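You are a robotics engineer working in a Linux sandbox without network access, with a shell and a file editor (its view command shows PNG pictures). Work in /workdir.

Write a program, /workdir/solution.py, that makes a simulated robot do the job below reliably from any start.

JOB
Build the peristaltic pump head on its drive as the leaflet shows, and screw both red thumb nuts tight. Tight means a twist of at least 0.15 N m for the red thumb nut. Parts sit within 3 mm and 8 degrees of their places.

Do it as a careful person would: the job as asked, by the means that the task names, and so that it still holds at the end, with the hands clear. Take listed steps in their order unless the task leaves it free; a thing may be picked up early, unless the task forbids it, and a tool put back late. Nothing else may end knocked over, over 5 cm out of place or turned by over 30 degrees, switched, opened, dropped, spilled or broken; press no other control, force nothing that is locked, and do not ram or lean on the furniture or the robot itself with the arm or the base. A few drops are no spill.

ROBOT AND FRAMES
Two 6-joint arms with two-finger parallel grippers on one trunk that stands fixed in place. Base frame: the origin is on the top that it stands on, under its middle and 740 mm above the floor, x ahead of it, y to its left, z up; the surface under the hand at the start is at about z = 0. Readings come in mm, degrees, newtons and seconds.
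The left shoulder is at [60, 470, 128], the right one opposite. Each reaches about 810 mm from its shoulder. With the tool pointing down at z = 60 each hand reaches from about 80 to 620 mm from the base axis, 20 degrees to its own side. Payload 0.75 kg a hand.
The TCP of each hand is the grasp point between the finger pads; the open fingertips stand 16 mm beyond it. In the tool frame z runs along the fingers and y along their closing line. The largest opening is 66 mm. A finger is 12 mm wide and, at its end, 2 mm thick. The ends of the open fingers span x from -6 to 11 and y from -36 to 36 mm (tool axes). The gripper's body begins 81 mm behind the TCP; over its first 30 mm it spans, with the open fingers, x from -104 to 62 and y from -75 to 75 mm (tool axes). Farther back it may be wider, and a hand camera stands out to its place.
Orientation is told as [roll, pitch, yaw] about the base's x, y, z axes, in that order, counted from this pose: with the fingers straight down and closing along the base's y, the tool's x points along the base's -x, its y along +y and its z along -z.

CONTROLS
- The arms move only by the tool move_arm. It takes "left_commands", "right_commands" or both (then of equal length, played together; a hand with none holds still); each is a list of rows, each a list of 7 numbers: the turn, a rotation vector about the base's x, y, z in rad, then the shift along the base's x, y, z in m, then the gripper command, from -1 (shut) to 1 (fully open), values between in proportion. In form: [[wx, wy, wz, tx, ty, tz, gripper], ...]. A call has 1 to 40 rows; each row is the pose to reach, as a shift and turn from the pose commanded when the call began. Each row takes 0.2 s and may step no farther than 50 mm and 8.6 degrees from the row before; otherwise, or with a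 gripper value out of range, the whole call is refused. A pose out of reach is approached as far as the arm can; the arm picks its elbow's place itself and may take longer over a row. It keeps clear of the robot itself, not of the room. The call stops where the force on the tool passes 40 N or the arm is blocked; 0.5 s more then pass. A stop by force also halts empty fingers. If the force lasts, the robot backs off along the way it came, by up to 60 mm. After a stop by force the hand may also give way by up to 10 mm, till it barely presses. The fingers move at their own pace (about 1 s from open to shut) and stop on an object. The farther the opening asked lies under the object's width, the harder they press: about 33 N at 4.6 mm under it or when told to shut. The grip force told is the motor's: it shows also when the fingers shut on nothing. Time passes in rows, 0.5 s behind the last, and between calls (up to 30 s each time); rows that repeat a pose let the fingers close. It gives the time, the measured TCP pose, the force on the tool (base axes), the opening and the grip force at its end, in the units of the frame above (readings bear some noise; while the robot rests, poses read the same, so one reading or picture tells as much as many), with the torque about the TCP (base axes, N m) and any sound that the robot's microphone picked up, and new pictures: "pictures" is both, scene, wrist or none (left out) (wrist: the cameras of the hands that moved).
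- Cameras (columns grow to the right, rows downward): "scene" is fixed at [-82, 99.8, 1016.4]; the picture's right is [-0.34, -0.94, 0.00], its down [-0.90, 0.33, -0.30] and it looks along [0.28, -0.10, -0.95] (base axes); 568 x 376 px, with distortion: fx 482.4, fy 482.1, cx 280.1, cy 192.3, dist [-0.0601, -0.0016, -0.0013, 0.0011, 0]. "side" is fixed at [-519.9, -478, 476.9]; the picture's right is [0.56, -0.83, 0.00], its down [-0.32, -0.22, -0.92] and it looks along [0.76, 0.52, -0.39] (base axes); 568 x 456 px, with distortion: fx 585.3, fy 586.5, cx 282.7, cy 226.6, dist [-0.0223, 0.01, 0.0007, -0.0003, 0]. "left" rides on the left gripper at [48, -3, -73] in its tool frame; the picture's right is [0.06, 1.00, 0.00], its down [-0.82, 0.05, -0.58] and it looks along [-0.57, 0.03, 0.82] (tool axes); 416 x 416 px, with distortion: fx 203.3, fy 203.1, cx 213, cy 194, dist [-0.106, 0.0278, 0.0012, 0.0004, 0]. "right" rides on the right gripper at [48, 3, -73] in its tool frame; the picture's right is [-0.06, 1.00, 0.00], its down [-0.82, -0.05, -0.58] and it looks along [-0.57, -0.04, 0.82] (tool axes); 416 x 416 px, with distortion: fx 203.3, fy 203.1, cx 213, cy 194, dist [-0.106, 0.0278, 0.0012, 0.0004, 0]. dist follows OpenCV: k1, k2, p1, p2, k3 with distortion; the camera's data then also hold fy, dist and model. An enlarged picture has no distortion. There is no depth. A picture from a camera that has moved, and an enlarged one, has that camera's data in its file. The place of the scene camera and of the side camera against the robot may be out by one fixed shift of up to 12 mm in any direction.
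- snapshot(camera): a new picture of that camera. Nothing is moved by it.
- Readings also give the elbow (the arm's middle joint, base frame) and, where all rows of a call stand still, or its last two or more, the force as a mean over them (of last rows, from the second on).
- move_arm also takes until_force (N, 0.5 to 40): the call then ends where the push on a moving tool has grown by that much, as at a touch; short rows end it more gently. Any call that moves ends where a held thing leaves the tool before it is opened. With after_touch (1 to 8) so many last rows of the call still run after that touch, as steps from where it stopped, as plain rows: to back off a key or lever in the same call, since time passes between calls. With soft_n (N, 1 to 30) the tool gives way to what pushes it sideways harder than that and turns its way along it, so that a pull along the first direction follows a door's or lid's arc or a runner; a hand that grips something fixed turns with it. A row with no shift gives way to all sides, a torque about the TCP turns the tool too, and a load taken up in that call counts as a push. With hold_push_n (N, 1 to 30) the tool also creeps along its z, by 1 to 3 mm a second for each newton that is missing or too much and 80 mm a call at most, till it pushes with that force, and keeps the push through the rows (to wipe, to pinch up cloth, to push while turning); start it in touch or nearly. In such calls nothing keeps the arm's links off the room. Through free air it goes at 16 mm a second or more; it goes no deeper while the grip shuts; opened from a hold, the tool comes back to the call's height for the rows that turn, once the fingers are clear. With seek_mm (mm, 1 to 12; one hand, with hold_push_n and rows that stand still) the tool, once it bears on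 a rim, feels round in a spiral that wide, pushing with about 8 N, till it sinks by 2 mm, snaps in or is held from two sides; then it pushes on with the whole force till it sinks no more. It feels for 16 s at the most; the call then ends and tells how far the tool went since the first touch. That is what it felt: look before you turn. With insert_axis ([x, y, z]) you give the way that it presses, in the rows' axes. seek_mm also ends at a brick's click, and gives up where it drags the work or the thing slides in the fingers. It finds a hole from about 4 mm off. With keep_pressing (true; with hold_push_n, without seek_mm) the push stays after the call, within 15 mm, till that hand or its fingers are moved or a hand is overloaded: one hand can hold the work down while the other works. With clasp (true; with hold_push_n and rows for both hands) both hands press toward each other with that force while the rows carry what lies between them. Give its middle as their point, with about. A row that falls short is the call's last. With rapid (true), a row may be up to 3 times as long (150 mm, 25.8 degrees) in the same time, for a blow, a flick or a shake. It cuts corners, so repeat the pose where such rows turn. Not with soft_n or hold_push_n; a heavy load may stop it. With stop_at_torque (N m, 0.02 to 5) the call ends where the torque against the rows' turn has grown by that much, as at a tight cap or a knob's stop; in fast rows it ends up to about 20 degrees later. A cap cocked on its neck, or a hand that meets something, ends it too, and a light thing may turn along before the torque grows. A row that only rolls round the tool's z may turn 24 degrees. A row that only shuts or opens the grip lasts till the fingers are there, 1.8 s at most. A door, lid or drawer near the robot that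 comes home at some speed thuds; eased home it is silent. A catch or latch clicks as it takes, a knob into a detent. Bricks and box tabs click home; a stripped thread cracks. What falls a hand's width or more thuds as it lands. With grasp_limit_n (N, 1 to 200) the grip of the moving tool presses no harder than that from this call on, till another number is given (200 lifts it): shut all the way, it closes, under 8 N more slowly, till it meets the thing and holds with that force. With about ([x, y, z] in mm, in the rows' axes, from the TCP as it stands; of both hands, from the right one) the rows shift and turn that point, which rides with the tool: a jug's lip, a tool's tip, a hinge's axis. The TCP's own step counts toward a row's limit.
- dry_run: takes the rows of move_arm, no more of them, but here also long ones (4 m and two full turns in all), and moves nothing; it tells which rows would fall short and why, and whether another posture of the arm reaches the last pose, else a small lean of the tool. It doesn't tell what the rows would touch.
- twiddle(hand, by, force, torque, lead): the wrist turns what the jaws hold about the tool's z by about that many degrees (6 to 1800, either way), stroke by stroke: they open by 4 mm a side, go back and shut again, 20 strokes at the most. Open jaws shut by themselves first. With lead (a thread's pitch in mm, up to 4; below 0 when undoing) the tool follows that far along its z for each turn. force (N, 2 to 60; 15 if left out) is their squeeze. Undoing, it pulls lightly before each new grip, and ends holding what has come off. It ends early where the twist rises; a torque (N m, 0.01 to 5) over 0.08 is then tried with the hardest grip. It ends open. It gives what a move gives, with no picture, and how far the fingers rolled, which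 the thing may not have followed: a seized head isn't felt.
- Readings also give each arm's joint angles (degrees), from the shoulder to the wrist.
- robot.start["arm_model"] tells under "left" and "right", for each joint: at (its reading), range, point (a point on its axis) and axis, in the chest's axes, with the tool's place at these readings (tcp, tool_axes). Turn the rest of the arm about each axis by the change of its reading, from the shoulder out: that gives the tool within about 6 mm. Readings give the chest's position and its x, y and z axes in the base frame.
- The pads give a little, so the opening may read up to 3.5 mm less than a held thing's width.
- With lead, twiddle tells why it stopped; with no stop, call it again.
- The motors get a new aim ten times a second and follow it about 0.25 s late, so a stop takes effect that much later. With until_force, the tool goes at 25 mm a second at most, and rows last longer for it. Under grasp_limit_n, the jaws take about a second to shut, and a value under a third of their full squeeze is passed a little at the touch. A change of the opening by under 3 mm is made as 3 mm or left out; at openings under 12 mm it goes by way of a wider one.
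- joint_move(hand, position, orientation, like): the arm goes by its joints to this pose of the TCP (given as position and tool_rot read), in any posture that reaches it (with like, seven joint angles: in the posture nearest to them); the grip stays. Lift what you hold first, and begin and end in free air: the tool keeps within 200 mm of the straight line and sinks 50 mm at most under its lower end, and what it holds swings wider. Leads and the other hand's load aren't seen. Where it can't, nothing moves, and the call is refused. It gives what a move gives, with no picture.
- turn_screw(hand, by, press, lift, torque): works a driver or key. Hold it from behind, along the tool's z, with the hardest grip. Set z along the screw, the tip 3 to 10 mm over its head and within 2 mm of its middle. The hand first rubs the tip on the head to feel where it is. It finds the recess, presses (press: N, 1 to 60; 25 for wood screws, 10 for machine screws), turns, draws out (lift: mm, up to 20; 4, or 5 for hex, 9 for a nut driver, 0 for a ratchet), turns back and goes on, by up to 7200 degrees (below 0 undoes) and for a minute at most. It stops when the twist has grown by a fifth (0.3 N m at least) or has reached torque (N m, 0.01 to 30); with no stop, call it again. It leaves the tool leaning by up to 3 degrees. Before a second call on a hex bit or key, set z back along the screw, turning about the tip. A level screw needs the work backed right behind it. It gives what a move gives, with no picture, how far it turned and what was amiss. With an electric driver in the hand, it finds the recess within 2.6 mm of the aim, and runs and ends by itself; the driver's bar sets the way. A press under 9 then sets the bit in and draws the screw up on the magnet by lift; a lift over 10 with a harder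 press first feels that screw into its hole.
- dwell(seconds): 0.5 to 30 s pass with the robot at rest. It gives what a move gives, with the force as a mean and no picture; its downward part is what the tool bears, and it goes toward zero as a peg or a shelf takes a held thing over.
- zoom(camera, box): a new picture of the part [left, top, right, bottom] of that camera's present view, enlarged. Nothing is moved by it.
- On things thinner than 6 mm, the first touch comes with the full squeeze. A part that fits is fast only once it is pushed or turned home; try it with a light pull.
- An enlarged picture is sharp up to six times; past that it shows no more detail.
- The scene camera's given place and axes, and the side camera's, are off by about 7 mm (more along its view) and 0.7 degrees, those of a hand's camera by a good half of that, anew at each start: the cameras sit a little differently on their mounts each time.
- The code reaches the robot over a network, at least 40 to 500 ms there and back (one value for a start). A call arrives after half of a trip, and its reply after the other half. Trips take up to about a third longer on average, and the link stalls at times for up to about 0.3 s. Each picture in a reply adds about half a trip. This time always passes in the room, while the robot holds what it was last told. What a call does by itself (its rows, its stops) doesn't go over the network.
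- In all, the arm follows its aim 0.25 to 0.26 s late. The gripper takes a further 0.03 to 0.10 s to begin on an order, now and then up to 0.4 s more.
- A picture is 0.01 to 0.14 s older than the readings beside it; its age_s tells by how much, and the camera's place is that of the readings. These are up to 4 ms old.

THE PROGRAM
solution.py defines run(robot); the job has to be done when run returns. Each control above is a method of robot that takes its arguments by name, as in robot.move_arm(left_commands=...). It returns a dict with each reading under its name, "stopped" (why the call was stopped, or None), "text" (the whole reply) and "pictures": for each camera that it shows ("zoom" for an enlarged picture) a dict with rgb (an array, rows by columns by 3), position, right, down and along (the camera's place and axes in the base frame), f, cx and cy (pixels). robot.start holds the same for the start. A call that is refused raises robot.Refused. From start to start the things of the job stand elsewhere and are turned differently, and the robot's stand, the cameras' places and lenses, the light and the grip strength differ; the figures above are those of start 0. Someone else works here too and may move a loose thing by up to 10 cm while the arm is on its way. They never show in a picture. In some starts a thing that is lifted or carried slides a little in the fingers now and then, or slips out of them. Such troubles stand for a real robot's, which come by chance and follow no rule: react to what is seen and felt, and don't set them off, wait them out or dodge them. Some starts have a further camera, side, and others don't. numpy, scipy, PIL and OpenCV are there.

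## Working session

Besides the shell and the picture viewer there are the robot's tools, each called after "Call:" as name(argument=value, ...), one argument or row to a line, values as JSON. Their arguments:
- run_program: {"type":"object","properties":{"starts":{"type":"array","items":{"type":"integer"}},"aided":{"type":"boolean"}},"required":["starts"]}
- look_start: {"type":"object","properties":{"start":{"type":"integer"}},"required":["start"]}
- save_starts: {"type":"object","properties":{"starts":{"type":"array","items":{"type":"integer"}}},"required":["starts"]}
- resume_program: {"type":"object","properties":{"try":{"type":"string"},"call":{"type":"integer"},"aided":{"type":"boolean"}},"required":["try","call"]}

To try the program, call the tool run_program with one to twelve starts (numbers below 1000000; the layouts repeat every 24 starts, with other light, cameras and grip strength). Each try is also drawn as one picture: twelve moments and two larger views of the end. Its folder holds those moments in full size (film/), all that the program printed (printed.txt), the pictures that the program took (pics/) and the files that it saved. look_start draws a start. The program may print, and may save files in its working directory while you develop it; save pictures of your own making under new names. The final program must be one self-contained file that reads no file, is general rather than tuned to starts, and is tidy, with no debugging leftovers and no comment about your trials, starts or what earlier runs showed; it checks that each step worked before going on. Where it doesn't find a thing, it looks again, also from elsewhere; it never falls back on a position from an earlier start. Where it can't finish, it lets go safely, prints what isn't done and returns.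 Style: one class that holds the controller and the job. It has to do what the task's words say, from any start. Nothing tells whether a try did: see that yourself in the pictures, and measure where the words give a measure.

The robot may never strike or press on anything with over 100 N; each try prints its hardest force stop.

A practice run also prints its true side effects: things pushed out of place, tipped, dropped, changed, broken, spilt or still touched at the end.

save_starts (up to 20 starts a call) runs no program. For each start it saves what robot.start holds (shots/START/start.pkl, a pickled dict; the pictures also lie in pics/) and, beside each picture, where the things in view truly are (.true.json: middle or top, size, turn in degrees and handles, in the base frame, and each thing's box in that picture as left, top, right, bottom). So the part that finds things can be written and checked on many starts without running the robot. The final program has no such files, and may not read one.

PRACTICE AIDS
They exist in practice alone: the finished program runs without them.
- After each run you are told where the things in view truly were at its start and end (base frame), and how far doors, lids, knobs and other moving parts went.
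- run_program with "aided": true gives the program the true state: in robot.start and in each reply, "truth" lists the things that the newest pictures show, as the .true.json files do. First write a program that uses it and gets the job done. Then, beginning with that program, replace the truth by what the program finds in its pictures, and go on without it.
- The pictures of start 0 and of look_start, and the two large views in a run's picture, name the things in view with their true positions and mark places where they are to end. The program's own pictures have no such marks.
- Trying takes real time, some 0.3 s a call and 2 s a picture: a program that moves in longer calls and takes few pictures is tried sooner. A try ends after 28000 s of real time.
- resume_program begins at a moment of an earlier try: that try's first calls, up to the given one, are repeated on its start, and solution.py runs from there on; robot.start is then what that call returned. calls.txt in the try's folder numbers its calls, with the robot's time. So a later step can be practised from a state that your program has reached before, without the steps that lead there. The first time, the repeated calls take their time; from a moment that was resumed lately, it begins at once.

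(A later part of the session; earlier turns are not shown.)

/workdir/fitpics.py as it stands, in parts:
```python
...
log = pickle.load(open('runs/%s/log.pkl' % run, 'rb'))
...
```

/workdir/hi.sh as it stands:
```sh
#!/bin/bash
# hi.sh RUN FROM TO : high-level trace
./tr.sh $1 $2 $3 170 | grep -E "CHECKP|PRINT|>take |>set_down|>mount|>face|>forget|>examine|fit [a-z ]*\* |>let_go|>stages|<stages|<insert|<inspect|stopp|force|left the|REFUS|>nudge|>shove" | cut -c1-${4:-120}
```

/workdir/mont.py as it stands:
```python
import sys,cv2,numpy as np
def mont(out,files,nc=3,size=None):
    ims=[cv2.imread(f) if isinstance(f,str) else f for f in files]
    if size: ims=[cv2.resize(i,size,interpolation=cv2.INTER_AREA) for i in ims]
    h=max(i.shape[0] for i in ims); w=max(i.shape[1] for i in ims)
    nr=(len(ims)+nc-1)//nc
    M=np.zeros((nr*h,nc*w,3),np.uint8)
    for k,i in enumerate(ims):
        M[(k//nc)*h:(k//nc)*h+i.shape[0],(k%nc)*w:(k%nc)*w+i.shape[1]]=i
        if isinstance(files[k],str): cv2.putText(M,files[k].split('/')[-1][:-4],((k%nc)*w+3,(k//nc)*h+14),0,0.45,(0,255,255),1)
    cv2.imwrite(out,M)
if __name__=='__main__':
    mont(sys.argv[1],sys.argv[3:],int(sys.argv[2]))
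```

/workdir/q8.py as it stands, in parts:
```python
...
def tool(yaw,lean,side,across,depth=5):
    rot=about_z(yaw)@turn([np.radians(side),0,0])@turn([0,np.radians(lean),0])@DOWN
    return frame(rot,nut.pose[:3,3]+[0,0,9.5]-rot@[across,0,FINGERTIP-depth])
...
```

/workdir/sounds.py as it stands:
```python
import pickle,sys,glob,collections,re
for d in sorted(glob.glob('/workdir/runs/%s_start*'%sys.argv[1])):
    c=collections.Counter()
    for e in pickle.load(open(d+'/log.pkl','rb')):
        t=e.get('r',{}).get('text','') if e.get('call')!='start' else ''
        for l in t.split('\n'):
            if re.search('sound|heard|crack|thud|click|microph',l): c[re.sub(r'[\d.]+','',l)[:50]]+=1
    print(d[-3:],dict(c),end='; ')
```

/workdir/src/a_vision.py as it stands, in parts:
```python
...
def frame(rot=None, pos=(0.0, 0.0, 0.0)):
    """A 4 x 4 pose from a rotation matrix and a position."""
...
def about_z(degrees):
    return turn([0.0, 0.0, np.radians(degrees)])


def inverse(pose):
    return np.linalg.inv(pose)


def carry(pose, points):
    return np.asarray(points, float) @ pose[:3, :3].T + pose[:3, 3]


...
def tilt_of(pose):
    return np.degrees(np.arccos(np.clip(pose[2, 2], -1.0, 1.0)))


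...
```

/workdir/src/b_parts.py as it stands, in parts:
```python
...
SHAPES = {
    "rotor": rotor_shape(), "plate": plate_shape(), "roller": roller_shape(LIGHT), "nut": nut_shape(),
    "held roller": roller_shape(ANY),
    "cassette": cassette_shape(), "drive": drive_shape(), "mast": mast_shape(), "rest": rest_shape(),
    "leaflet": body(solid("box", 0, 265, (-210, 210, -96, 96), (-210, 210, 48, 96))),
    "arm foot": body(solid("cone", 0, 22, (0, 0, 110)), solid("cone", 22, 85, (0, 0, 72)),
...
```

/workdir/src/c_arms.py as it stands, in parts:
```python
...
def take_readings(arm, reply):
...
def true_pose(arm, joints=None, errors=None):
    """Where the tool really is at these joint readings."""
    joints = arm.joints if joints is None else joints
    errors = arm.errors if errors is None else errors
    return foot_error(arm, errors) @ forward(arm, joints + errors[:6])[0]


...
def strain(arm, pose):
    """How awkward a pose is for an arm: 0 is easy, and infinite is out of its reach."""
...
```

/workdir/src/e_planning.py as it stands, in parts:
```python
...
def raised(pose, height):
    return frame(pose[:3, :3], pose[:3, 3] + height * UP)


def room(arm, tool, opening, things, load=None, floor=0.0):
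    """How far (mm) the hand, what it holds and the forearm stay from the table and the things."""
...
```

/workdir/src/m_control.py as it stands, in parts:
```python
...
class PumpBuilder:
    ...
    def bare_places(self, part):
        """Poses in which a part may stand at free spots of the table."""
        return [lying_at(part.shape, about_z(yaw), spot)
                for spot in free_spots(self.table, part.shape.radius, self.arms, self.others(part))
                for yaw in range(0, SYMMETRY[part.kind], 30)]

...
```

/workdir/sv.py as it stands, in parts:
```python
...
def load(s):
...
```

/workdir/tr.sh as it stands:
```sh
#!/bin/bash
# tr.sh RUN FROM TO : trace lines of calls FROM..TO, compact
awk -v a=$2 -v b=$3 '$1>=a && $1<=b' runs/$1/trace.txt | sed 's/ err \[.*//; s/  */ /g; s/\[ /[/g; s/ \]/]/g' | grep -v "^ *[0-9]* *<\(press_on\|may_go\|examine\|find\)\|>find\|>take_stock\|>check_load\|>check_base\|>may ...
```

```bash
cd /workdir; ./tr.sh 045_start334 18 40 200 | awk '!seen[$0]++' | head -60; ls runs/045_start334
```

```text
 18 >sight_drive L .
 18 fit drive* 0.78/515 at [154. 105.2 1.5] yaw -166.3 tilt 1.9 d [1.3 -1.3 1.5 2.7 -0.7 -166.3]
 19 fit drive 0.72/485 at [154.4 105.2 -1.] yaw -166.3 tilt 1.9 d [0.5 -0. -2.4 0. -0. 0.]
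 19 <sight_drive .
 19 cal [140.8 110.6] -169.1 [-0.3 -0.8 -0.1 -0.2 0.1 0.1] [0.3 0.5 -0. 0.1 -0.1 -0.1] [-0. -0. 0. 0. -0. 0.]
 19 >go_over L [143.5 96.9 60.3] 215 -10.0
 19 >travel L [143.5 96.9 215.] 66.0
 20 mv 13 went [-22. 23.1 -84.9] off [-0.8 -0.6 1.2 -0.3 -0. -0.1] F [1. -8. 2.2] w 66.0 j-70 M0.01 
 21 fit drive 0.75/502 at [141.2 110.9 0.6] yaw -169.1 tilt 0.2 d [0.4 0.3 0.6 0.2 0. 0.]
 21 cal [143.4 110.8] -169.5 [0.3 0.5 -0. 0.1 -0.1 -0.1] [-0.1 -0.1 -0.3 -0. -0. -0.] [0.1 0.1 0.3 0.2 0. 0.]
 21 >go_over L [145.9 97.1 60.3] 190 -150.0
 21 >travel L [145.9 97.1 190.] 66.0
 22 mv 20 went [3.1 0.4 -26.5] off [1.9 -0.2 -0.6 0.4 -0.1 0.1] F [0.4 -1.5 2.4] w 66.0 j70 M0.05 
 23 fit drive 0.74/484 at [143.2 109.7 0.3] yaw -169.6 tilt 0.3 d [-0.1 -1.1 0.3 -0.3 0.2 -0.1]
 23 cal [143.2 110.9] -169.5 [-0.1 -0. -0.3 -0. -0.1 0.] [0.1 0.6 0.1 0.2 -0. 0.1] [-0.1 -0.6 0.2 -0.2 0.2 -0.1]
 23 >map_table [4]
 23 fit mast 1.00/56 at [-1.9 -1.5 -0.] yaw -0.0 tilt 0.0 d [-1.9 -1.5 -0. -0. -0. -0.]
 23 fit mast 0.99/87 at [-0.5 -1.5 0.4] yaw -0.0 tilt 0.0 d [1.4 0.1 0.4 0. -0. -0.]
 23 fit mast 0.92/80 at [2.2 2.1 0.5] yaw -0.0 tilt 0.0 d [2.7 3.6 0. 0. -0. -0.]
 23 fit mast 1.00/80 at [-1.5 0.1 0.8] yaw -0.0 tilt 0.0 d [-3.6 -2. 0.4 -0. -0. -0.]
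 23 fit rotor* 0.54/284 at [60. -306.8 3.9] yaw -6.5 tilt 3.0 d [-2.5 -2.1 3.9 1.1 2.7 -6.5]
 23 fit plate* 0.62/179 at [60.6 -307.6 11.9] yaw -2.8 tilt 0.8 d [-1.9 -2.9 -0.1 0.8 0.2 -2.8]
 23 fit rotor* 0.81/438 at [61.8 -303.2 9.9] yaw -5.6 tilt 32.8 d [-2.4 -4.4 -2.2 7.1 -5.4 -6.7]
 23 fit plate* 0.77/232 at [62.1 -302.5 9.7] yaw -5.6 tilt 36.0 d [-2. 1.6 -12.1 15.7 -4.1 -6.1]
 23 fit rotor* 0.50/271 at [261.6 -212.7 13.8] yaw 22.5 tilt 3.9 d [-0.1 0.6 13.8 2.6 -3. 22.5]
 23 fit plate* 0.90/273 at [261.2 -212.9 14.] yaw 7.9 tilt 0.7 d [-0.5 0.4 2. 0.2 -0.7 7.9]
 23 fit rotor* 0.72/381 at [264.4 -210.4 8.] yaw 8.7 tilt 19.5 d [6.7 -0.5 -4. -14.5 -18. 4.8]
 23 fit plate* 0.97/291 at [262.3 -212. 11.7] yaw 7.4 tilt 6.1 d [4.3 3. -10.1 -16.9 -6.5 6.4]
 23 fit nut* 0.95/148 at [111.8 -60.7 -2.3] yaw 0.0 tilt 1.0 d [0.1 -0.2 -2.3 0.8 0.6 0.]
 23 fit nut* 0.90/141 at [291.5 118.6 -3.5] yaw 0.0 tilt 0.7 d [0.2 -0.2 -3.5 0.1 -0.7 0.]
 23 fit roller* 0.99/123 at [164. -70.9 -0.3] yaw -0.0 tilt 1.7 d [-0. 0.1 -0.3 1.7 -0. -0.]
 23 fit roller* 0.80/102 at [119.3 223.9 -2.2] yaw -0.0 tilt 0.3 d [-0.2 1.6 -2.2 -0.2 0.3 -0.]
 23 fit roller* 0.81/103 at [298.2 22. -2.8] yaw 0.0 tilt 0.3 d [-0. 0.4 -2.8 0.3 -0.2 0.]
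 23 fit roller* 0.06/2 at [-163.2 -371.4 0.1] yaw -0.0 tilt 0.0 d [0. -1.7 0.1 -0. -0. -0.]
 23 fit roller* 0.40/6 at [-161.7 -377.2 9.9] yaw 1.0 tilt 88.7 d [3.1 -16.8 2.3 -116.1 -67.4 -66.]
 23 CHECKPOINT 23
 23 >fit_part rotor
 23 >fetch rotor [[0.0 [143.2 110.9 69.2]]]
 23 >face [59.6 -311.5 23.3] 90
 23 >go_over R [59.6 -338.5 23.3] 113.3 90.1
 23 >travel R [91.7 -310.8 113.3] 66.0
 23 >park L
 23 >travel L [200. 360. 300.] 66.0
 24 mv 16 went [52.3 262.4 112.7] off [-0.2 -0.2 1.9 0.2 0.2 -0.] F [0.5 -1.5 -2.8] w 66.0 j4 M0.02 
 25 mv 7 went [-104.6 51.1 -186.] off [1.8 1.4 2.5 -0.3 -0.3 0.4] F [-0.2 0.3 3.2] w 66.0 j-13 M-0.02 
 25 <face R
 25 >examine R rotor[61.8 -303.2 9.9]
 26 fit rotor* 0.77/409 at [60.7 -305.4 12.6] yaw -6.3 tilt 32.9 d [-1.1 -2.2 2.8 0.4 0.9 -0.4]
 26 fit rotor* 0.29/152 at [60.4 -303.6 -1.3] yaw -44.0 tilt 0.5 d [-0.2 4.4 -1.3 0.5 0.2 -44.]
 26 fit plate* 0.29/84 at [60.3 -306.5 11.7] yaw 2.0 tilt 2.3 d [-0.3 1.5 -0.3 0.8 2.2 2.]
 26 fit rotor* 0.77/409 at [60.7 -305.4 12.6] yaw -6.3 tilt 32.9 d [-1.6 -1.1 0.6 7.4 -4.6 -7.2]
 26 fit plate* 0.55/159 at [59.7 -305.7 11.1] yaw -3.8 tilt 22.5 d [-2.5 3.6 -10.6 -19.4 22.9 0.2]
 26 >review R [58.6 -313.8 26.1] rotor[60.7 -305.4 12.6]
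 27 fit roller* 0.28/14 at [268.8 -252.5 -0.3] yaw 0.0 tilt 0.2 d [0.2 0.4 -0.3 0.2 -0.1 0.]
 27 fit roller* 0.64/25 at [281.1 -247. 10.3] yaw 7.5 tilt 90.5 d [10.7 -4.6 2.7 -63.5 -73.1 -64.1]
 27 >fetch rotor [[0.0 [143.2 110.9 69.2]]]
 27 >way_for rotor[60.7 -305.4 12.6] [[0.0 [143.2 110.9 69.2]]]
 27 >stages rotor[60.7 -305.4 12.6] [[0.0 [143.2 110.9 69.2]]]
 27 <stages [42]
 27 <way_for .
calls.txt
ckpt_23.pkl
film
film.png
log.pkl
pics
printed.txt
solution.py
state.pkl
trace.txt
```

```bash
cd /workdir && grep -n PRINT runs/045_start326/trace.txt | cut -c1-150; python3 sounds.py 045; ./hi.sh 045_start326 200 480 | head -70
```

```text
550:196    PRINT the plate has slipped out of the hand 
900:342    PRINT the nut isn't made out on its thread 
912:348    PRINT the nut isn't made out on its thread 
324 {}; 325 {}; 326 {'heard: thud': 1}; 327 {}; 328 {}; 329 {}; 330 {}; 331 {}; 332 {}; 333 {}; 334 {}; 335 {}; 200 >examine L plate[233.7 -43.9 -0.5]
201 fit plate* 0.09/17 at [234.8 -35.8 -0.3] yaw -76.0 tilt 0.1 d [1.2 8.1 0.2 0. -0.1 -25.8]
201 >forget plate[233.7 -43.9 -0.5]
202 fit plate* 0.97/223 at [187. -56. 0.2] yaw -51.4 tilt 0.3 d [-9.2 -10. -11.8 0.1 -0.3 -51.4]
202 >take plate[187. -56. 0.2] .
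203 >examine L plate[187. -56. 0.2]
204 fit plate* 0.86/244 at [187.9 -55.9 0.] yaw -51.4 tilt 0.3 d [0.9 0. -0.2 -0.3 0.1 0.]
209 mv 6 went [1.1 0.4 -23.3] off [0.9 1. -0.8 0.7 -0. -0.4] F [-0.8 2.9 0.6] w 66.1 j22 M-0.04 14 w 7 (left hand): the 
213 >mount L rotor[181.3 58.7 68.9] [[0. 0. 25.7]]
232 <insert True
232 >let_go L 45.0
235 <inspect True
235 CHECKPOINT 235
235 >take cassette[148. 256. 0.] .
236 >examine L cassette[148. 256. 0.]
237 fit cassette* 0.87/152 at [145.5 256.1 0.1] yaw 78.8 tilt 1.1 d [-2.5 0.1 0.1 0.5 1. 3.8]
244 >mount L drive with plate[182.2 59.2 -0.4] [[0. 0. 66.]]
246 fit cassette* 0.95/126 at [65.5 -0.3 22.9] yaw -47.0 tilt 179.1 d [0. 0. 0.1 -0. -0. 0.1]
252 fit cassette* 0.95/126 at [65.5 -0.3 22.9] yaw -56.5 tilt 179.1 d [0. 0. 0. 0.1 0. -0.]
257 <insert True
257 >let_go L 45.0
260 <inspect True
260 CHECKPOINT 260
260 >take nut[134.4 -81.7 -1.4] .
261 >examine L nut[134.4 -81.7 -1.4]
262 fit nut* 0.87/136 at [136. -80.3 -0.3] yaw -0.0 tilt 0.9 d [1.6 1.4 1.1 0.9 0.2 0.]
269 >mount L drive with cassette[181.9 59.2 0.3] [[0. 0. 102.9] [0. 64. 92.]]
282 >let_go L 12.0
285 <inspect True
285 CHECKPOINT 285
342 PRINT the nut isn't made out on its thread 
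348 PRINT the nut isn't made out on its thread 
391 CHECKPOINT 391
391 >take nut[32.8 98.5 -4.6] .
392 >examine L nut[32.8 98.5 -4.6]
393 fit nut* 0.85/133 at [35.2 97.4 0.2] yaw 0.0 tilt 0.5 d [2.4 -1.1 4.7 0.5 0.1 0.]
401 >mount L drive with cassette[187.2 56.1 0.3] [[0. 0. 102.9]]
410 >let_go L 12.0
413 <inspect True
413 CHECKPOINT 413
```

```bash
cd /workdir && ./tr.sh 045_start334 27 40 200 | head -60; python3 - <<'E'
import pickle
L=pickle.load(open('runs/045_start334/log.pkl','rb'))
k=0
for e in L:
    if e.get('tag')=='fit': print(k, e['n'], e['kind'], round(e['share'],2)) if e['n']>27 else None; k+=1
E
cat fitpics.py | head -30
```

```text
 27 fit roller* 0.28/14 at [268.8 -252.5 -0.3] yaw 0.0 tilt 0.2 d [0.2 0.4 -0.3 0.2 -0.1 0.]
 27 fit roller* 0.64/25 at [281.1 -247. 10.3] yaw 7.5 tilt 90.5 d [10.7 -4.6 2.7 -63.5 -73.1 -64.1]
 27 >fetch rotor [[0.0 [143.2 110.9 69.2]]]
 27 >way_for rotor[60.7 -305.4 12.6] [[0.0 [143.2 110.9 69.2]]]
 27 >stages rotor[60.7 -305.4 12.6] [[0.0 [143.2 110.9 69.2]]]
 27 <stages [42]
 27 <way_for .
 27 >take rotor[60.7 -305.4 12.6] .
 27 >travel R [47.9 -306.5 72.9] 66.0
 28 mv 4 went [-44.3 3.5 -43.] off [1.2 0.6 -0.1 -0. 0.1 0.2] F [0.2 0.5 4.4] w 66.0 j18 M-0.06 
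 28 >examine R rotor[60.7 -305.4 12.6]
 29 fit rotor* 0.86/402 at [61.4 -306.3 13.1] yaw -6.2 tilt 32.7 d [0.7 -0.9 0.5 -0.2 0.1 0.1]
 29 fit rotor* 0.25/132 at [61. -306.3 9.] yaw -19.2 tilt 3.3 d [0.1 2.9 9. 3.1 -1.2 -19.2]
 29 fit plate* 0.38/109 at [60.8 -306.5 13.6] yaw 3.6 tilt 5.1 d [-0.1 2.7 1.6 3.7 -3.5 3.6]
 29 fit rotor* 0.86/401 at [61.4 -306.3 13.1] yaw -6.2 tilt 32.7 d [2.5 0.1 1.1 7.3 -4.5 -7.]
 29 fit plate* 0.62/147 at [61.8 -305.8 11.2] yaw -1.9 tilt 16.2 d [2.7 5.6 -10.5 -9.8 -12.2 -4.1]
 29 >review R [59.3 -314.7 26.5] rotor[61.4 -306.3 13.1]
 30 fit roller* 0.00/0 at [-67.7 -305.6 -0.2] yaw -0.0 tilt 0.0 d [0.3 -0.5 -0.2 0. 0. -0.]
 30 fit roller* 0.42/10 at [-70.5 -311.6 8.4] yaw -0.4 tilt 89.8 d [-1. -16.8 0.8 -179.8 0.7 0.]
 31 >settle R [53. -306.6 52.8] 1.0
 32 mv 3 went [4. -0.1 -20.4] off [0.2 0.6 -0.4 -0.1 0.1 -0.4] F [-0.4 -0.8 3.] w 66.0 j18 M-0.08 
 32 >press_on R [57.9 -305.8 29.3] 14
 33 mv 6 went [4.6 1.6 -24.3] off [-0.1 1.4 -1.3 0. 0.1 -0.4] F [-0.2 -0.4 4.7] w 66.0 j19 M-0.06 14 
 33 >settle R [57.9 -305.8 29.3] 1.5
 34 mv 1 went [0.5 -0.3 -0.6] off [0.5 -0.3 -0.6 -0.1 -0.1 0.2] F [-2.3 0.9 6.4] w 56.6 j19 M-0.03 
 35 mv 4 went [-0.4 -1.4 30.] off [-0. -0.2 -1.9 -0.1 -0.2 0.1] F [0.6 1.3 -5.2] w 56.6 j16 M0.06 
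 36 fit rotor 0.90/404 at [2.8 0. 14.5] yaw -106.5 tilt 149.8 d [0.4 0.1 -0.9 -0.4 -0.1 -0.1]
 36 >mount R drive[143.2 110.9 0.] [[0. 0. 69.2]]
 36 >stages rotor[61.4 -306.3 13.1] [[0.0 [143.2 110.9 69.2]]]
 36 <stages [42]
 36 >set_down R [42]
 36 PRINT no place to set the rotor down 
 36 >mount R drive[143.2 110.9 0.] [[0. 0. 69.2]]
 36 >stages rotor[61.4 -306.3 13.1] [[0.0 [143.2 110.9 69.2]]]
 36 <stages [42]
 36 >set_down R [42]
 36 PRINT no place to set the rotor down 
 36 >mount R drive[143.2 110.9 0.] [[0. 0. 69.2]]
 36 >stages rotor[61.4 -306.3 13.1] [[0.0 [143.2 110.9 69.2]]]
 36 <stages [42]
 36 >set_down R [42]
 36 PRINT no place to set the rotor down 
 36 >mount R drive[143.2 110.9 0.] [[0. 0. 69.2]]
 36 >stages rotor[61.4 -306.3 13.1] [[0.0 [143.2 110.9 69.2]]]
 36 <stages [42]
 36 >set_down R [42]
 36 PRINT no place to set the rotor down 
 36 >mount R drive[143.2 110.9 0.] [[0. 0. 69.2]]
 36 >stages rotor[61.4 -306.3 13.1] [[0.0 [143.2 110.9 69.2]]]
 36 <stages [42]
 36 >set_down R [42]
 36 PRINT no place to set the rotor down 
 36 >mount R drive[143.2 110.9 0.] [[0. 0. 69.2]]
 36 >stages rotor[61.4 -306.3 13.1] [[0.0 [143.2 110.9 69.2]]]
 36 <stages [42]
 36 >set_down R [42]
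 36 PRINT no place to set the rotor down 
 36 >mount R drive[143.2 110.9 0.] [[0. 0. 69.2]]
 36 >stages rotor[61.4 -306.3 13.1] [[0.0 [143.2 110.9 69.2]]]
 36 <stages [42]
36 29 rotor* 0.86
37 29 rotor* 0.25
38 29 plate* 0.38
39 29 rotor* 0.86
40 29 plate* 0.62
41 30 roller* 0.0
42 30 roller* 0.42
43 36 rotor 0.9
import sys, pickle, numpy as np, cv2
# fitpics.py RUN OUT n1 n2 ... : pictures of the fits made after these calls (n or n:index)
run, out = sys.argv[1:3]
log = pickle.load(open('runs/%s/log.pkl' % run, 'rb'))
ims = []
for a in sys.argv[3:]:
    n, _, i = a.partition(':')
    fs = [e for e in log if e['call'] == 'note' and e['tag'] == 'fit' and e['n'] == int(n)]
    if fs and i != 'r':
        e = fs[int(i or 0)]
        im = cv2.resize(np.ascontiguousarray(e['rgb'][:, :, ::-1]), (480, 480), interpolation=cv2.INTER_CUBIC); k = 480 / e['rgb'].shape[0]
        for p, g in zip(e['px'], e['good']): cv2.circle(im, tuple(np.round((p + .5) * k - .5).astype(int).tolist()), 1, (0, 255, 0) if g else (0, 0, 255), -1)
        cv2.putText(im, '%s %s %.2f' % (a, e['kind'], e['share']), (4, 16), 0, .55, (0, 255, 255), 2)
    else:
        e = [e for e in log if e.get('n') == int(n) and 'r' in e][0]
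        im = cv2.resize(np.ascontiguousarray(list(e['r']['pictures'].values())[0]['rgb'][:, :, ::-1]).astype(np.uint8), (480, 480), interpolation=cv2.INTER_CUBIC)
        cv2.putText(im, a, (4, 16), 0, .55, (0, 255, 255), 2)
    ims.append(im)
c = min(3, len(ims)); ims += [np.zeros_like(ims[0])] * (-len(ims) % c)
cv2.imwrite(out, np.vstack([np.hstack(ims[i:i + c]) for i in range(0, len(ims), c)]))
```

```bash
cd /workdir && ./tr.sh 045_start326 325 392 200 | grep -v ">settle\|>travel" | head -110
```

```text
325 mv 1 went [0.5 -0. 0.] off [0.5 -0. 0. -0. -0.2 -0.1] F [-1.9 5.3 4.4] w 18.9 j-153 M-0.01 
325 >stroke L nut[246.6 60.3 93.5] 156.6 92.3
326 mv 1 went [0.3 -0.1 -0.1] off [0.3 -0.1 -0.1 -0. 0.2 0.7] F [-4.5 7.8 0.6] w 18.9 j-144 M0.10 
327 mv 2 went [0.8 -0.2 -0.3] off [0.7 -0.2 0.7 -0.2 -0.3 0.5] F [2.1 -3.2 14.6] w 18.9 j-96 M0.01 0.2 
328 mv 1 went [0.2 -0.3 -0.1] off [0.2 -0.3 -0.1 -0.2 -0. 0.1] F [2. -4.7 12.4] w 18.9 j-74 M0.00 
329 mv 1 went [-0.2 -0.7 -0.2] off [-0.2 -0.7 -0.2 -0.2 -0.2 -0.1] F [1.6 -3.9 12.5] w 18.9 j-52 M0.02 
330 mv 1 went [-0.2 -0.3 -0.1] off [-0.2 -0.3 -0.1 -0.1 -0.1 -0.] F [2.4 -5.9 12.6] w 18.9 j-30 M-0.06 
331 mv 1 went [-0.3 -0.2 -0.2] off [-0.3 -0.2 -0.2 -0.1 -0. 0.3] F [2. -7.6 13.9] w 18.9 j-9 M0.02 
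332 mv 1 went [-0.2 0.1 0.] off [-0.2 0.1 0. -0.1 -0.1 0.4] F [1.9 -6.4 11.1] w 18.9 j13 M-0.01 
333 mv 1 went [-0.4 -0. -0.1] off [-0.4 -0. -0.1 0. -0.1 0.1] F [2.4 -6.1 8.8] w 18.9 j35 M0.02 
334 mv 1 went [-0.4 0.3 -0.1] off [-0.4 0.3 -0.1 -0.2 -0.1 0.3] F [-0.2 -2. 8.3] w 18.9 j56 M0.03 
335 mv 1 went [-0.2 0.2 -0.2] off [-0.2 0.2 -0.2 -0. 0. 0.1] F [0.1 -4.2 11.3] w 18.9 j78 M-0.01 
336 mv 1 went [-0.2 0.3 -0.1] off [-0.2 0.2 -0.1 0.1 -0.1 -0.2] F [1.9 -3.1 14.1] w 18.9 j100 M0.07 
337 mv 1 went [0.1 0.1 -0.4] off [0.1 0. -0.4 -0.1 -0.1 0.1] F [0.2 -3. 14.2] w 18.7 j122 M0.03 
338 mv 1 went [-0. 0.3 -0.3] off [-0. 0.2 -0.3 -0. -0.1 -0.] F [0. -3. 12.] w 18.7 j144 M0.06 
339 mv 1 went [0.1 0.2 -0.1] off [0.1 0.2 -0.1 -0.1 0.1 -0.3] F [-1. -0.9 14.8] w 18.7 j157 M-0.03 
339 <stroke []
340 mv 1 went [-0.3 -0.1 0.1] off [-0.3 -0.1 0.1 -0.1 0.1 -0.1] F [-0.6 2.8 -0.8] w 32.8 j157 M-0.01 
340 >grip_nut L nut[246.6 60.3 92.6] -153.4
341 mv 2 went [6.7 9.8 -4.2] off [6.7 9.8 -6.1 1.4 -0.7 -1.7] F [2.9 10. 4.8] w 32.9 j-151 M-0.27 0.5 
342 fit nut 0.11/17 at [247.7 60.1 92.4] yaw 0.0 tilt 0.0 d [1.1 -0.3 -0.2 -0. -0. 0.]
342 PRINT the nut isn't made out on its thread 
343 mv 1 went [-0.1 0.1 -0.] off [-0.1 0.1 -0. -0. 0.1 0.8] F [3.2 6.7 6.] w 32.9 j-152 M-0.23 
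344 mv 3 went [-2.3 -3.9 27.6] off [-2.3 -3.9 1.7 -1.4 0. 0.8] F [0.9 -0.6 -4.5] w 32.8 j-153 M0.01 
345 mv 1 went [-6.1 -7.4 1.9] off [-2.8 -0.7 1.5 -0.6 0.2 0.6] F [-2.3 7.5 -1.7] w 32.8 j-154 M-0.05 
346 fit drive with cassette 0.43/216 at [185.7 55.8 0.2] yaw -92.1 tilt 0.5 d [4. -3.4 -0.6 0.1 -0.2 -1.7]
346 >run_down L nut[250.3 54.8 92.2] 91.9
346 >grip_nut L nut[250.3 54.8 92.2] -153.6
347 mv 2 went [-1.3 -0.7 0.6] off [-1.3 -0.7 -1.4 0. 0.1 0.] F [0.7 0.5 -0.5] w 32.8 j-154 M-0.01 0.5 
348 fit nut 0.21/32 at [250.7 52.6 92.2] yaw -1.7 tilt 0.2 d [0.4 -2.2 -0. 0. -0. 0.]
348 PRINT the nut isn't made out on its thread 
349 mv 1 went [-0. -0.1 0.1] off [-0. -0.1 0.1 -0. -0. 0.] F [0.6 0.7 0.5] w 32.8 j-154 M-0.01 
350 mv 1 went [-0. -0.1 -0.] off [-0. -0.1 -0. -0. -0. 0.] F [0.5 0. 0.8] w 32.8 j-154 M-0.02 
351 mv 1 went [6.1 -4.6 -2.7] off [-1.7 -0.7 -0.1 -0.3 0.2 0.] F [-3.4 6.6 -1.3] w 32.8 j-153 M0.06 
352 fit drive with cassette 0.60/287 at [186. 54.7 0.3] yaw -94.5 tilt 0.3 d [0.3 -1.1 0.2 -0.7 -0. -2.4]
352 >run_down L nut[250.5 52. 92.4] 92.1
352 >grip_nut L nut[250.5 52. 92.4] -153.5
353 mv 2 went [0.3 -0.2 0.6] off [0.3 -0.2 -1.3 0. 0. 0.] F [-1.3 1.4 -1.6] w 32.8 j-153 M0.00 0.5 
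354 fit nut 0.90/140 at [250.1 49.7 92.4] yaw -4.2 tilt 0.8 d [-0.4 -2.4 0. -0.2 0.1 -0.]
355 mv 3 went [0.6 -4.1 -22.2] off [-0.7 -1.1 -0.5 -0.3 0.2 0.3] F [1.1 -0.4 4.] w 32.8 j-154 M0.01 
356 mv 1 went [-0.1 0.8 -0.2] off [-0.7 -0.3 -0.6 -0.1 0.2 -0.] F [-2.2 3.5 -1.4] w 32.8 j-154 M0.04 
357 mv 1 went [1.1 0.2 -0.2] off [1.1 0.2 -0.2 0.1 -0.3 -0.] F [-0.9 3.6 2.6] w 18.7 j-154 M-0.01 
357 >stroke L nut[250.1 49.7 92.4] 156.5 92.1
358 mv 1 went [0.1 0. -0.] off [0.1 0. -0. -0. 0. 0.6] F [0.6 1. 0.3] w 18.7 j-144 M0.01 
359 mv 1 went [0.4 -0.1 0.] off [0.4 -0.1 0. 0. -0.1 0.6] F [2.1 -1. -0.3] w 18.7 j-123 M0.03 
360 mv 1 went [0.5 -0.3 0.] off [0.5 -0.3 0. -0.1 -0.1 0.3] F [3.1 -3.6 -0.5] w 18.7 j-101 M0.02 
361 mv 1 went [0.2 -0.3 -0.1] off [0.2 -0.3 -0.1 -0.1 -0.1 0.1] F [0.6 -1.9 0.3] w 18.7 j-79 M0.01 
362 mv 1 went [-0.1 -0.2 -0.] off [-0.1 -0.2 -0. 0.1 0. 0.1] F [-0.3 1.3 0.1] w 18.7 j-57 M-0.01 
363 mv 1 went [-0.1 -0.3 0.] off [-0.1 -0.3 0. -0.1 -0. 0.] F [2.7 -3.1 0.2] w 18.7 j-35 M0.02 
364 mv 1 went [-0.3 -0.3 -0.2] off [-0.3 -0.3 -0.2 0. -0. -0.3] F [-0.2 1.2 -0.1] w 18.7 j-13 M0.04 
365 mv 1 went [-0.3 -0.2 -0.1] off [-0.3 -0.2 -0.1 -0. -0. 0.5] F [2.3 -3.3 1.4] w 18.7 j8 M0.03 
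366 mv 1 went [-0.3 -0.1 0.1] off [-0.3 -0.1 0.1 0.1 0. -0.] F [-0.6 -2.6 0.6] w 18.7 j30 M0.05 
367 mv 1 went [-0.4 -0. 0.] off [-0.4 -0. 0. 0.1 -0. 0.1] F [0.2 -2.7 1.1] w 18.7 j52 M0.03 
368 mv 1 went [-0.3 0.3 -0.2] off [-0.3 0.3 -0.2 0.1 0.1 0.] F [0.7 -2.1 3.3] w 18.7 j74 M0.07 
369 mv 1 went [-0.2 0.3 -0.1] off [-0.2 0.3 -0.1 0. -0. 0.] F [-0.1 -1.1 2.9] w 18.7 j96 M0.02 
370 mv 1 went [-0.2 0.2 -0.1] off [-0.2 0.2 -0.1 0.1 0.1 0.] F [2.2 -1.9 9.] w 18.7 j118 M0.04 
371 mv 1 went [0.1 0.4 -0.1] off [0.1 0.4 -0.1 -0. -0. 0.1] F [0.9 -1. 3.6] w 18.5 j140 M0.00 
372 mv 1 went [0.2 0.3 -0.] off [0.2 0.3 -0. 0. 0.1 -0.2] F [1.7 -1.4 5.7] w 18.5 j157 M0.02 
372 <stroke []
373 mv 1 went [-0.1 0. -0.] off [-0.1 0. -0. -0. 0.1 -0.6] F [0.2 -2.4 1.6] w 32.6 j157 M0.04 
373 >grip_nut L nut[250.1 49.7 92.1] -153.5
374 mv 2 went [-0.3 -0.2 3.2] off [-0.4 -0.2 1.2 0.1 0.3 -0.6] F [2.4 -4.9 0.6] w 32.6 j-153 M-0.01 0.5 
375 fit nut 0.92/144 at [250.6 49.6 92.1] yaw 0.0 tilt 0.3 d [0.5 -0.1 0. -0.3 0.1 0.]
376 mv 1 went [0. 2.1 -3.9] off [-1.3 1.7 -2.1 0.3 0.2 -0.3] F [2.6 -5.6 1.4] w 32.6 j-152 M0.00 
377 mv 1 went [1. -0.9 0.3] off [-0.2 0.7 -1.7 0. 0.2 -0.1] F [0.2 -1.2 -1.9] w 32.6 j-152 M-0.02 
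378 mv 1 went [0.2 -0.1 0.4] off [0.2 -0.1 0.4 -0. -0.1 0.3] F [-1.7 1. -3.5] w 18.7 j-153 M0.00 
378 >stroke L nut[250.6 49.6 92.1] 156.5 92.1
379 mv 1 went [0.3 -0. 0.1] off [0.3 -0. 0.1 0. -0. 0.5] F [0. 0.3 -6.5] w 18.7 j-143 M0.08 
380 mv 1 went [0.5 0.1 -0.1] off [0.5 0.1 -0.1 -0.1 0. 0.6] F [0.3 -2.5 -5.3] w 18.7 j-122 M0.04 
381 mv 1 went [0.3 -0.1 0.3] off [0.3 -0.1 0.3 -0. -0. 0.3] F [-0.8 2.2 -7.2] w 18.7 j-100 M0.07 
382 mv 1 went [0.6 0.2 -0.1] off [0.6 0.3 -0.1 -0. 0. 0.4] F [-0.7 3.4 -7.4] w 18.7 j-78 M0.07 
383 mv 1 went [0.4 0.2 0.1] off [0.4 0.2 0.1 0.1 0. 0.7] F [0.8 -3. -6.5] w 18.7 j-57 M0.19 
384 mv 1 went [0.1 -0.1 -0.] off [0.1 -0.1 -0. -0.1 0.1 -0.6] F [0.4 -0.2 -0.4] w 18.5 j-50 M0.20 
385 mv 1 went [-0.1 -0.2 0.1] off [-0.1 -0.2 0.1 0.1 0. 0.1] F [-0.2 1.1 -1.8] w 18.5 j-44 M0.32 
386 mv 1 went [-0.1 -0.1 0.1] off [-0.1 -0.1 0.1 -0.1 0. 0.4] F [0.2 2. -1.9] w 18.7 j-39 M0.32 
386 <stroke [4]
387 mv 1 went [0.1 0.2 1.8] off [0.1 0.2 1.8 0.2 -0. -1.4] F [-1.1 3. -2.9] w 32.6 j-37 M0.04 
387 <run_down [4]
388 mv 2 went [-0.5 0.5 19.6] off [-0.5 0.5 1. 0.1 0.2 -0.3] F [-0.2 -0.2 -3.5] w 32.6 j-37 M0.00 
389 mv 1 went [-2.7 -2. 3.] off [-1.2 0.6 2.1 0.1 -0.1 -0.4] F [-1.4 5.7 -2.7] w 32.6 j-37 M-0.03 
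390 fit drive with cassette 0.65/292 at [187.2 56.1 0.3] yaw -93.4 tilt 0.2 d [1.2 1.4 -0.1 0.3 -0.3 1.1]
390 >seated L nut[251.5 51.7 92.4] [251. 52. 92.4] 0.0
391 fit nut 0.79/123 at [250.9 52.5 92.3] yaw -3.4 tilt 0.4 d [-0.1 0.5 -0. 0.3 -0. 0.]
391 fit nut 0.79/124 at [250.7 52.5 92.6] yaw -3.4 tilt 0.3 d [-0.2 0.5 -4.8 0.1 -0. 0.]
391 <seated True
391 CHECKPOINT 391
391 >fit_part nut
391 >fetch nut [[0.0 [187.1 55.8 103.2]]]
391 >way_for nut[32.8 98.5 -4.6] [[0.0 [187.1 55.8 103.2]]]
391 <way_for .
391 >take nut[32.8 98.5 -4.6] .
392 mv 20 went [-215.8 48.4 -75.] off [0.1 -0.4 1.2 -0.2 -0.3 -0.5] F [0.1 -0.5 2.3] w 32.6 j-137 M-0.04 
392 >examine L nut[32.8 98.5 -4.6]
```

```bash
cd /workdir && cat lib.py; cat > /tmp/a.py <<'E'
from lib import *
import pickle
S=pickle.load(open('runs/045_start334/state.pkl','rb'))
B=PumpBuilder.__new__(PumpBuilder); vars(B).update(S)
for t in B.things+[a.load for a in B.arms if a.load]: t.shape=SHAPES[t.kind]
arm=B.arms[0]; part=arm.load
np.set_printoptions(precision=2,suppress=True)
print(part.in_tool, part.opening, part.width, arm.barred)
for t in B.things: print(t.kind, t.pose[:3,3], t.doubt)
g=inverse(part.in_tool)
res=[]
for pl in B.bare_places(part)[::3]:
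  best=None
  for yaw in range(0,360,30):
    pose=pl@frame(about_z(yaw)); tool=pose@g
    st=max(strain(arm,raised(tool,w)) for w in (0,21,63))
    rm=min(room(arm,raised(tool,w),part.opening,B.things) for w in (0,21,63))
    r0=room(arm,tool,part.opening,[])
    if st<np.inf and (best is None or rm>best[0]): best=(round(rm,1),round(r0,1),round(st,1),yaw)
  print(pl[:3,3],best, round(tool[2,2],2))
E
export OMP_NUM_THREADS=1; python3 /tmp/a.py; python3 fitpics.py 045_start326 /tmp/a.png 322 342 346 348 354 375; ./tr.sh 045_start326 308 326 200 | grep -v ">settle\|>travel"
```

```text
import glob,pickle,time,sys
for _f in sorted(glob.glob('/workdir/src/*.py')): exec(compile(open(_f).read(),_f,'exec'))
from mont import mont
np.set_printoptions(precision=2,suppress=True,linewidth=200)
def draw(view,fit,k=2,base=None):
    im=cv2.resize(view.rgb[...,::-1].astype(np.uint8),None,fx=k,fy=k,interpolation=cv2.INTER_CUBIC) if base is None else base
    for m in [fit.match] if fit.match else []:
        if m.view is not view: continue
        u=project(view,carry(fit.pose,m.points)); ms=misses(m,fit.pose)
        for p,e,w in zip(u,ms,m.weight):
            c=(0,255,0) if abs(e)<m.slack and w>0.25 else (0,0,255)
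            cv2.circle(im,(int(round((p[0]+.5)*k*4-2)),int(round((p[1]+.5)*k*4-2))),4,c,-1,cv2.LINE_AA,2)
    return im
[[ 0.22 -0.84  0.5   2.83]
 [-0.97 -0.25 -0.01  0.05]
 [ 0.13 -0.48 -0.86 14.48]
 [ 0.    0.    0.    1.  ]] 66.0 58.0 []
mast [-1.47  0.08  0.82] 6.0
arm foot [  59.1  -470.03    0.  ] 3.0
arm foot [ 60.7 470.6   0. ] 3.0
drive [143.23 110.9    0.  ] 0.0
leaflet [436.  56.   0.] 10.0
rest [ 256. -168.    0.] 6.0
cassette [224. 292.   0.] 5.0
plate [ 261.21 -212.87   14.03] 5.0
nut [111.78 -60.7   -2.31] 5.0
nut [291.51 118.6   -3.49] 5.0
roller [163.98 -70.88  -0.3 ] 5.0
roller [119.35 223.91  -2.2 ] 5.0
roller [298.19  21.96  -2.81] 5.0
[220. -28.   0.] (np.float64(-4.5), np.float64(-4.5), np.float64(0.8), 90) -0.86
[256. -28.   0.] (np.float64(-4.5), np.float64(-4.5), np.float64(0.8), 90) -0.86
[  64. -136.    0.] (np.float64(-4.5), np.float64(-4.5), np.float64(0.4), 60) -0.86
[  64. -100.    0.] (np.float64(-4.5), np.float64(-4.5), np.float64(1.3), 120) -0.86
[ 100. -148.    0.] (np.float64(-4.5), np.float64(-4.5), np.float64(0.5), 60) -0.86
[ 136. -148.    0.] (np.float64(-4.5), np.float64(-4.5), np.float64(0.5), 60) -0.86
[  64. -172.    0.] (np.float64(-4.5), np.float64(-4.5), np.float64(0.4), 60) -0.86
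[ 100. -184.    0.] (np.float64(-4.5), np.float64(-4.5), np.float64(0.5), 60) -0.86
[ 136. -184.    0.] (np.float64(-4.5), np.float64(-4.5), np.float64(0.1), 0) -0.86
[  64. -208.    0.] (np.float64(-4.5), np.float64(-4.5), np.float64(0.1), 30) -0.86
[ 136. -220.    0.] (np.float64(-4.5), np.float64(-4.5), np.float64(0.1), 0) -0.86
[364. 404.   0.] None -0.86
[304. 404.   0.] None -0.86
[268. 416.   0.] None -0.86
308 mv 1 went [0.1 -0. 0.] off [0.1 -0. 0. -0. -0. 0.7] F [1. -4. -2.6] w 18.7 j-143 M0.05 
309 mv 2 went [-0.4 -0.1 -0.7] off [-0.3 -0. 0.3 -0.4 0.1 0.4] F [2. -3.2 -0.2] w 18.7 j156 M0.01 0.2 
309 <stroke []
310 mv 1 went [-0.4 0.8 0.2] off [-0.4 0.8 0.2 0.2 0.1 -0.7] F [-1.6 1.9 -2.1] w 32.8 j157 M0.04 
310 >grip_nut L nut[246.6 60.2 94.4] -153.4
311 mv 2 went [0.7 -0.9 3.5] off [0.6 -1. 1.6 -0.2 -0.1 -1.] F [1.9 -2.4 -3.5] w 32.8 j-152 M-0.03 0.5 
312 fit nut 0.87/136 at [246.6 60.2 94.2] yaw 0.0 tilt 0.3 d [0. 0. -0.2 -0.3 0.1 0.]
313 mv 1 went [0.1 0.2 -7.6] off [0.2 -0.6 -2.4 -0.1 -0.1 0.8] F [0. -0.4 1.7] w 32.8 j-153 M-0.01 
314 mv 1 went [0.5 -0.8 3.7] off [0.7 -1.4 1.3 -0.1 0. 0.5] F [-1.8 3.8 -2.5] w 32.8 j-153 M-0.03 
315 mv 1 went [0.1 0.1 -0.3] off [0.7 -1.2 0.9 -0.2 -0.1 0.2] F [2.2 -5.7 1.2] w 32.8 j-153 M0.03 
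316 mv 1 went [-0.2 0.3 -0.2] off [0.5 -0.9 0.7 -0.2 -0.1 0.1] F [3.6 -7. 0.6] w 32.8 j-152 M0.00 
317 mv 1 went [-0.5 1.2 -1.1] off [0.1 0.3 -0.4 0. 0. -0.] F [3.9 -8.3 0.7] w 32.8 j-152 M0.03 
318 mv 1 went [0.3 0.4 0.] off [0.3 0.4 0. 0.1 -0.1 -0.2] F [2.6 -4.9 -0.6] w 18.5 j-152 M0.03 
318 >stroke L nut[246.6 60.2 94.2] 156.6 92.3
319 mv 1 went [0.2 -0. -0.1] off [0.2 -0. -0.1 -0. -0.1 0.6] F [6.1 -9.3 -0.3] w 18.5 j-143 M0.02 
320 mv 2 went [-1.5 -0.3 -0.8] off [-1.4 -0.2 0.1 -0.7 0.2 0.2] F [3.1 -6.3 0.2] w 18.5 j157 M0.03 0.2 
320 <stroke []
321 mv 1 went [0.2 0.2 -0.] off [0.2 0.2 -0. -0.1 0. -0.9] F [0.8 -3. -0.6] w 32.6 j158 M0.02 
321 >grip_nut L nut[246.6 60.2 93.4] -153.4
322 mv 2 went [0.1 1.1 4.4] off [0. 1.1 2.5 0.1 -0.6 -0.7] F [-0.4 1. -3.1] w 32.6 j-153 M0.00 0.5 
323 fit nut 0.92/143 at [246.6 60.3 93.5] yaw 0.0 tilt 0.3 d [0. 0.1 0.1 -0.3 0. 0.]
324 mv 1 went [0.1 -1.6 -4.9] off [-0.5 -0.2 -1.1 0.2 0.1 0.4] F [-2.5 4. 0.8] w 32.6 j-153 M-0.01 
325 mv 1 went [0.5 -0. 0.] off [0.5 -0. 0. -0. -0.2 -0.1] F [-1.9 5.3 4.4] w 18.9 j-153 M-0.01 
325 >stroke L nut[246.6 60.3 93.5] 156.6 92.3
326 mv 1 went [0.3 -0.1 -0.1] off [0.3 -0.1 -0.1 -0. 0.2 0.7] F [-4.5 7.8 0.6] w 18.9 j-144 M0.10 Traceback (most recent call last):
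  File "/workdir/fitpics.py", line 16, in <module>
    im = cv2.resize(np.ascontiguousarray(list(e['r']['pictures'].values())[0]['rgb'][:, :, ::-1]).astype(np.uint8), (480, 480), interpolation=cv2.INTER_CUBIC)
                                         ~~~~~~~~~~~~~~~~~~~~~~~~~~~~~~~~~^^^
IndexError: list index out of range
```

```bash
cd /workdir && python3 fitpics.py 045_start326 /tmp/a.png 323 342 346 348 354 375; cat > /tmp/b.py <<'E'
from lib import *
S=pickle.load(open('runs/045_start326/state.pkl','rb')); arm=S['arms'][1]
L=pickle.load(open('runs/045_start326/log.pkl','rb'))
for e in L:
    if e.get('n') in (318,320,321,322,324,325,327,339,340,341,343) and 'r' in e and 'left_position' in e['r']:
        take_readings(arm,e['r']); p=true_pose(arm)
        print(e['n'], p[:3,3], carry(p,[0,0,16]), 'tilt',180-tilt_of(p), e['r']['left_ft_force'], e['r']['t'], len(e['k'].get('left_commands',[])))
        if e['n']==341: print(np.array(e['k']['left_commands'])*[57.3,57.3,57.3,1000,1000,1000,1]); print(e['r']['text'][:700])
E
python3 /tmp/b.py
```

```text
318 [247.01  62.01 114.38] [247.02  62.09  98.38] tilt 0.2676920677158421 [2.6, -4.9, -0.6] 486.4 1
320 [245.68  61.73 113.46] [245.65  61.6   97.46] tilt 0.48184217970913323 [3.1, -6.3, 0.2] 490.9 15
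321 [245.87  61.94 113.46] [245.85  61.78  97.46] tilt 0.5793254745122169 [0.8, -3.0, -0.6] 491.9 1
322 [246.    63.07 117.85] [246.14  62.93 101.86] tilt 0.7007211577832777 [-0.4, 1.0, -3.1] 495.6 15
324 [246.08  61.51 112.99] [246.11  61.43  96.99] tilt 0.30965902957399294 [-2.5, 4.0, 0.8] 496.9 2
325 [246.58  61.5  113.02] [246.66  61.41  97.02] tilt 0.4264862468808701 [-1.9, 5.3, 4.4] 498.1 1
327 [247.66  61.19 112.64] [247.8   61.06  96.64] tilt 0.6753462139844544 [2.1, -3.2, 14.6] 500.4 4
339 [245.9   61.13 110.84] [246.23  60.7   94.85] tilt 1.9428599472424821 [-1.0, -0.9, 14.8] 511.1 1
340 [245.59  61.04 110.93] [245.91  60.59  94.94] tilt 1.9569428470755383 [-0.6, 2.8, -0.8] 513.0 1
341 [252.33  70.84 106.72] [252.85  70.78  90.73] tilt 1.8723107796511727 [2.9, 10.0, 4.8] 516.6 15
[[ -0.82  -0.39  -0.01  -0.11   0.21   7.81  -0.02]
 [ -0.45   0.82  22.14  -0.13   0.17   7.81  -0.02]
 [ -0.07   2.04  44.28  -0.14   0.12   7.82  -0.02]
 [  0.33   3.27  66.43  -0.12   0.07   7.82  -0.02]
 [  0.76   4.51  88.57  -0.09   0.04   7.82  -0.02]
 [  1.22   5.76 110.72  -0.05   0.01   7.82  -0.02]
 [  1.7    7.02 132.86  -0.01   0.01   7.82  -0.02]
 [  2.22   8.31 155.     0.04   0.02   7.82  -0.02]
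 [  2.79   9.61 177.14   0.08   0.05   7.82  -0.02]
 [  3.41  10.94 199.27   0.1    0.09   7.81  -0.02]
 [  4.12  12.31 221.4    0.11   0.14   7.81  -0.02]
 [  4.95  13.74 243.53   0.09   0.18   7.81  -0.02]
 [  5.99  15.27 265.64   0.07   0.22   7.81  -0.02]
 [  7.41  16.98 287.73   0.03   0.25   7.81  -0.02]
 [  9.71  19.1  309.77  -0.02   0.25   7.81  -0.02]]
t: 516.6
left_position: [249.6, 76.4, 108.5]
left_tool_rot: [0.6, 0.8, 87.7]
left_ft_force: [2.9, 10.0, 4.8]
left_moment: [0.17, 0.06, -0.27]
left_gripper_width: 32.9
left_grip_force: 0.4
left_joint angles: [63.8, 17.8, 0.0, 89.1, 1.0, 72.7, 151.2]
left_elbow: [126.1, 337.0, 394.9]
right_position: [194.8, -355.0, 301.5]
right_tool_rot: [2.6, -1.5, 45.8]
right_ft_force: [0.5, 0.0, -1.1]
right_moment: [0.0, 0.02, -0.03]
right_gripper_width: 66.1
right_grip_force: 0.0
right_joint angles: [37.4, -33.0, 0.0, 105.7, 2.8, 106.2, -7.7]
right_elbow: [-30.2, -539.1, 412.0]
left joints allow a turn about the tool's z of: [320.0, -20.0]
chest position: [0.1, 0.1, 128.1]
chest axes: [[1.0, 0.0, 0.0], [0.
343 [252.23  70.95 106.71] [252.72  70.89  90.72] tilt 1.784168961154819 [3.2, 6.7, 6.0] 517.7 1
```

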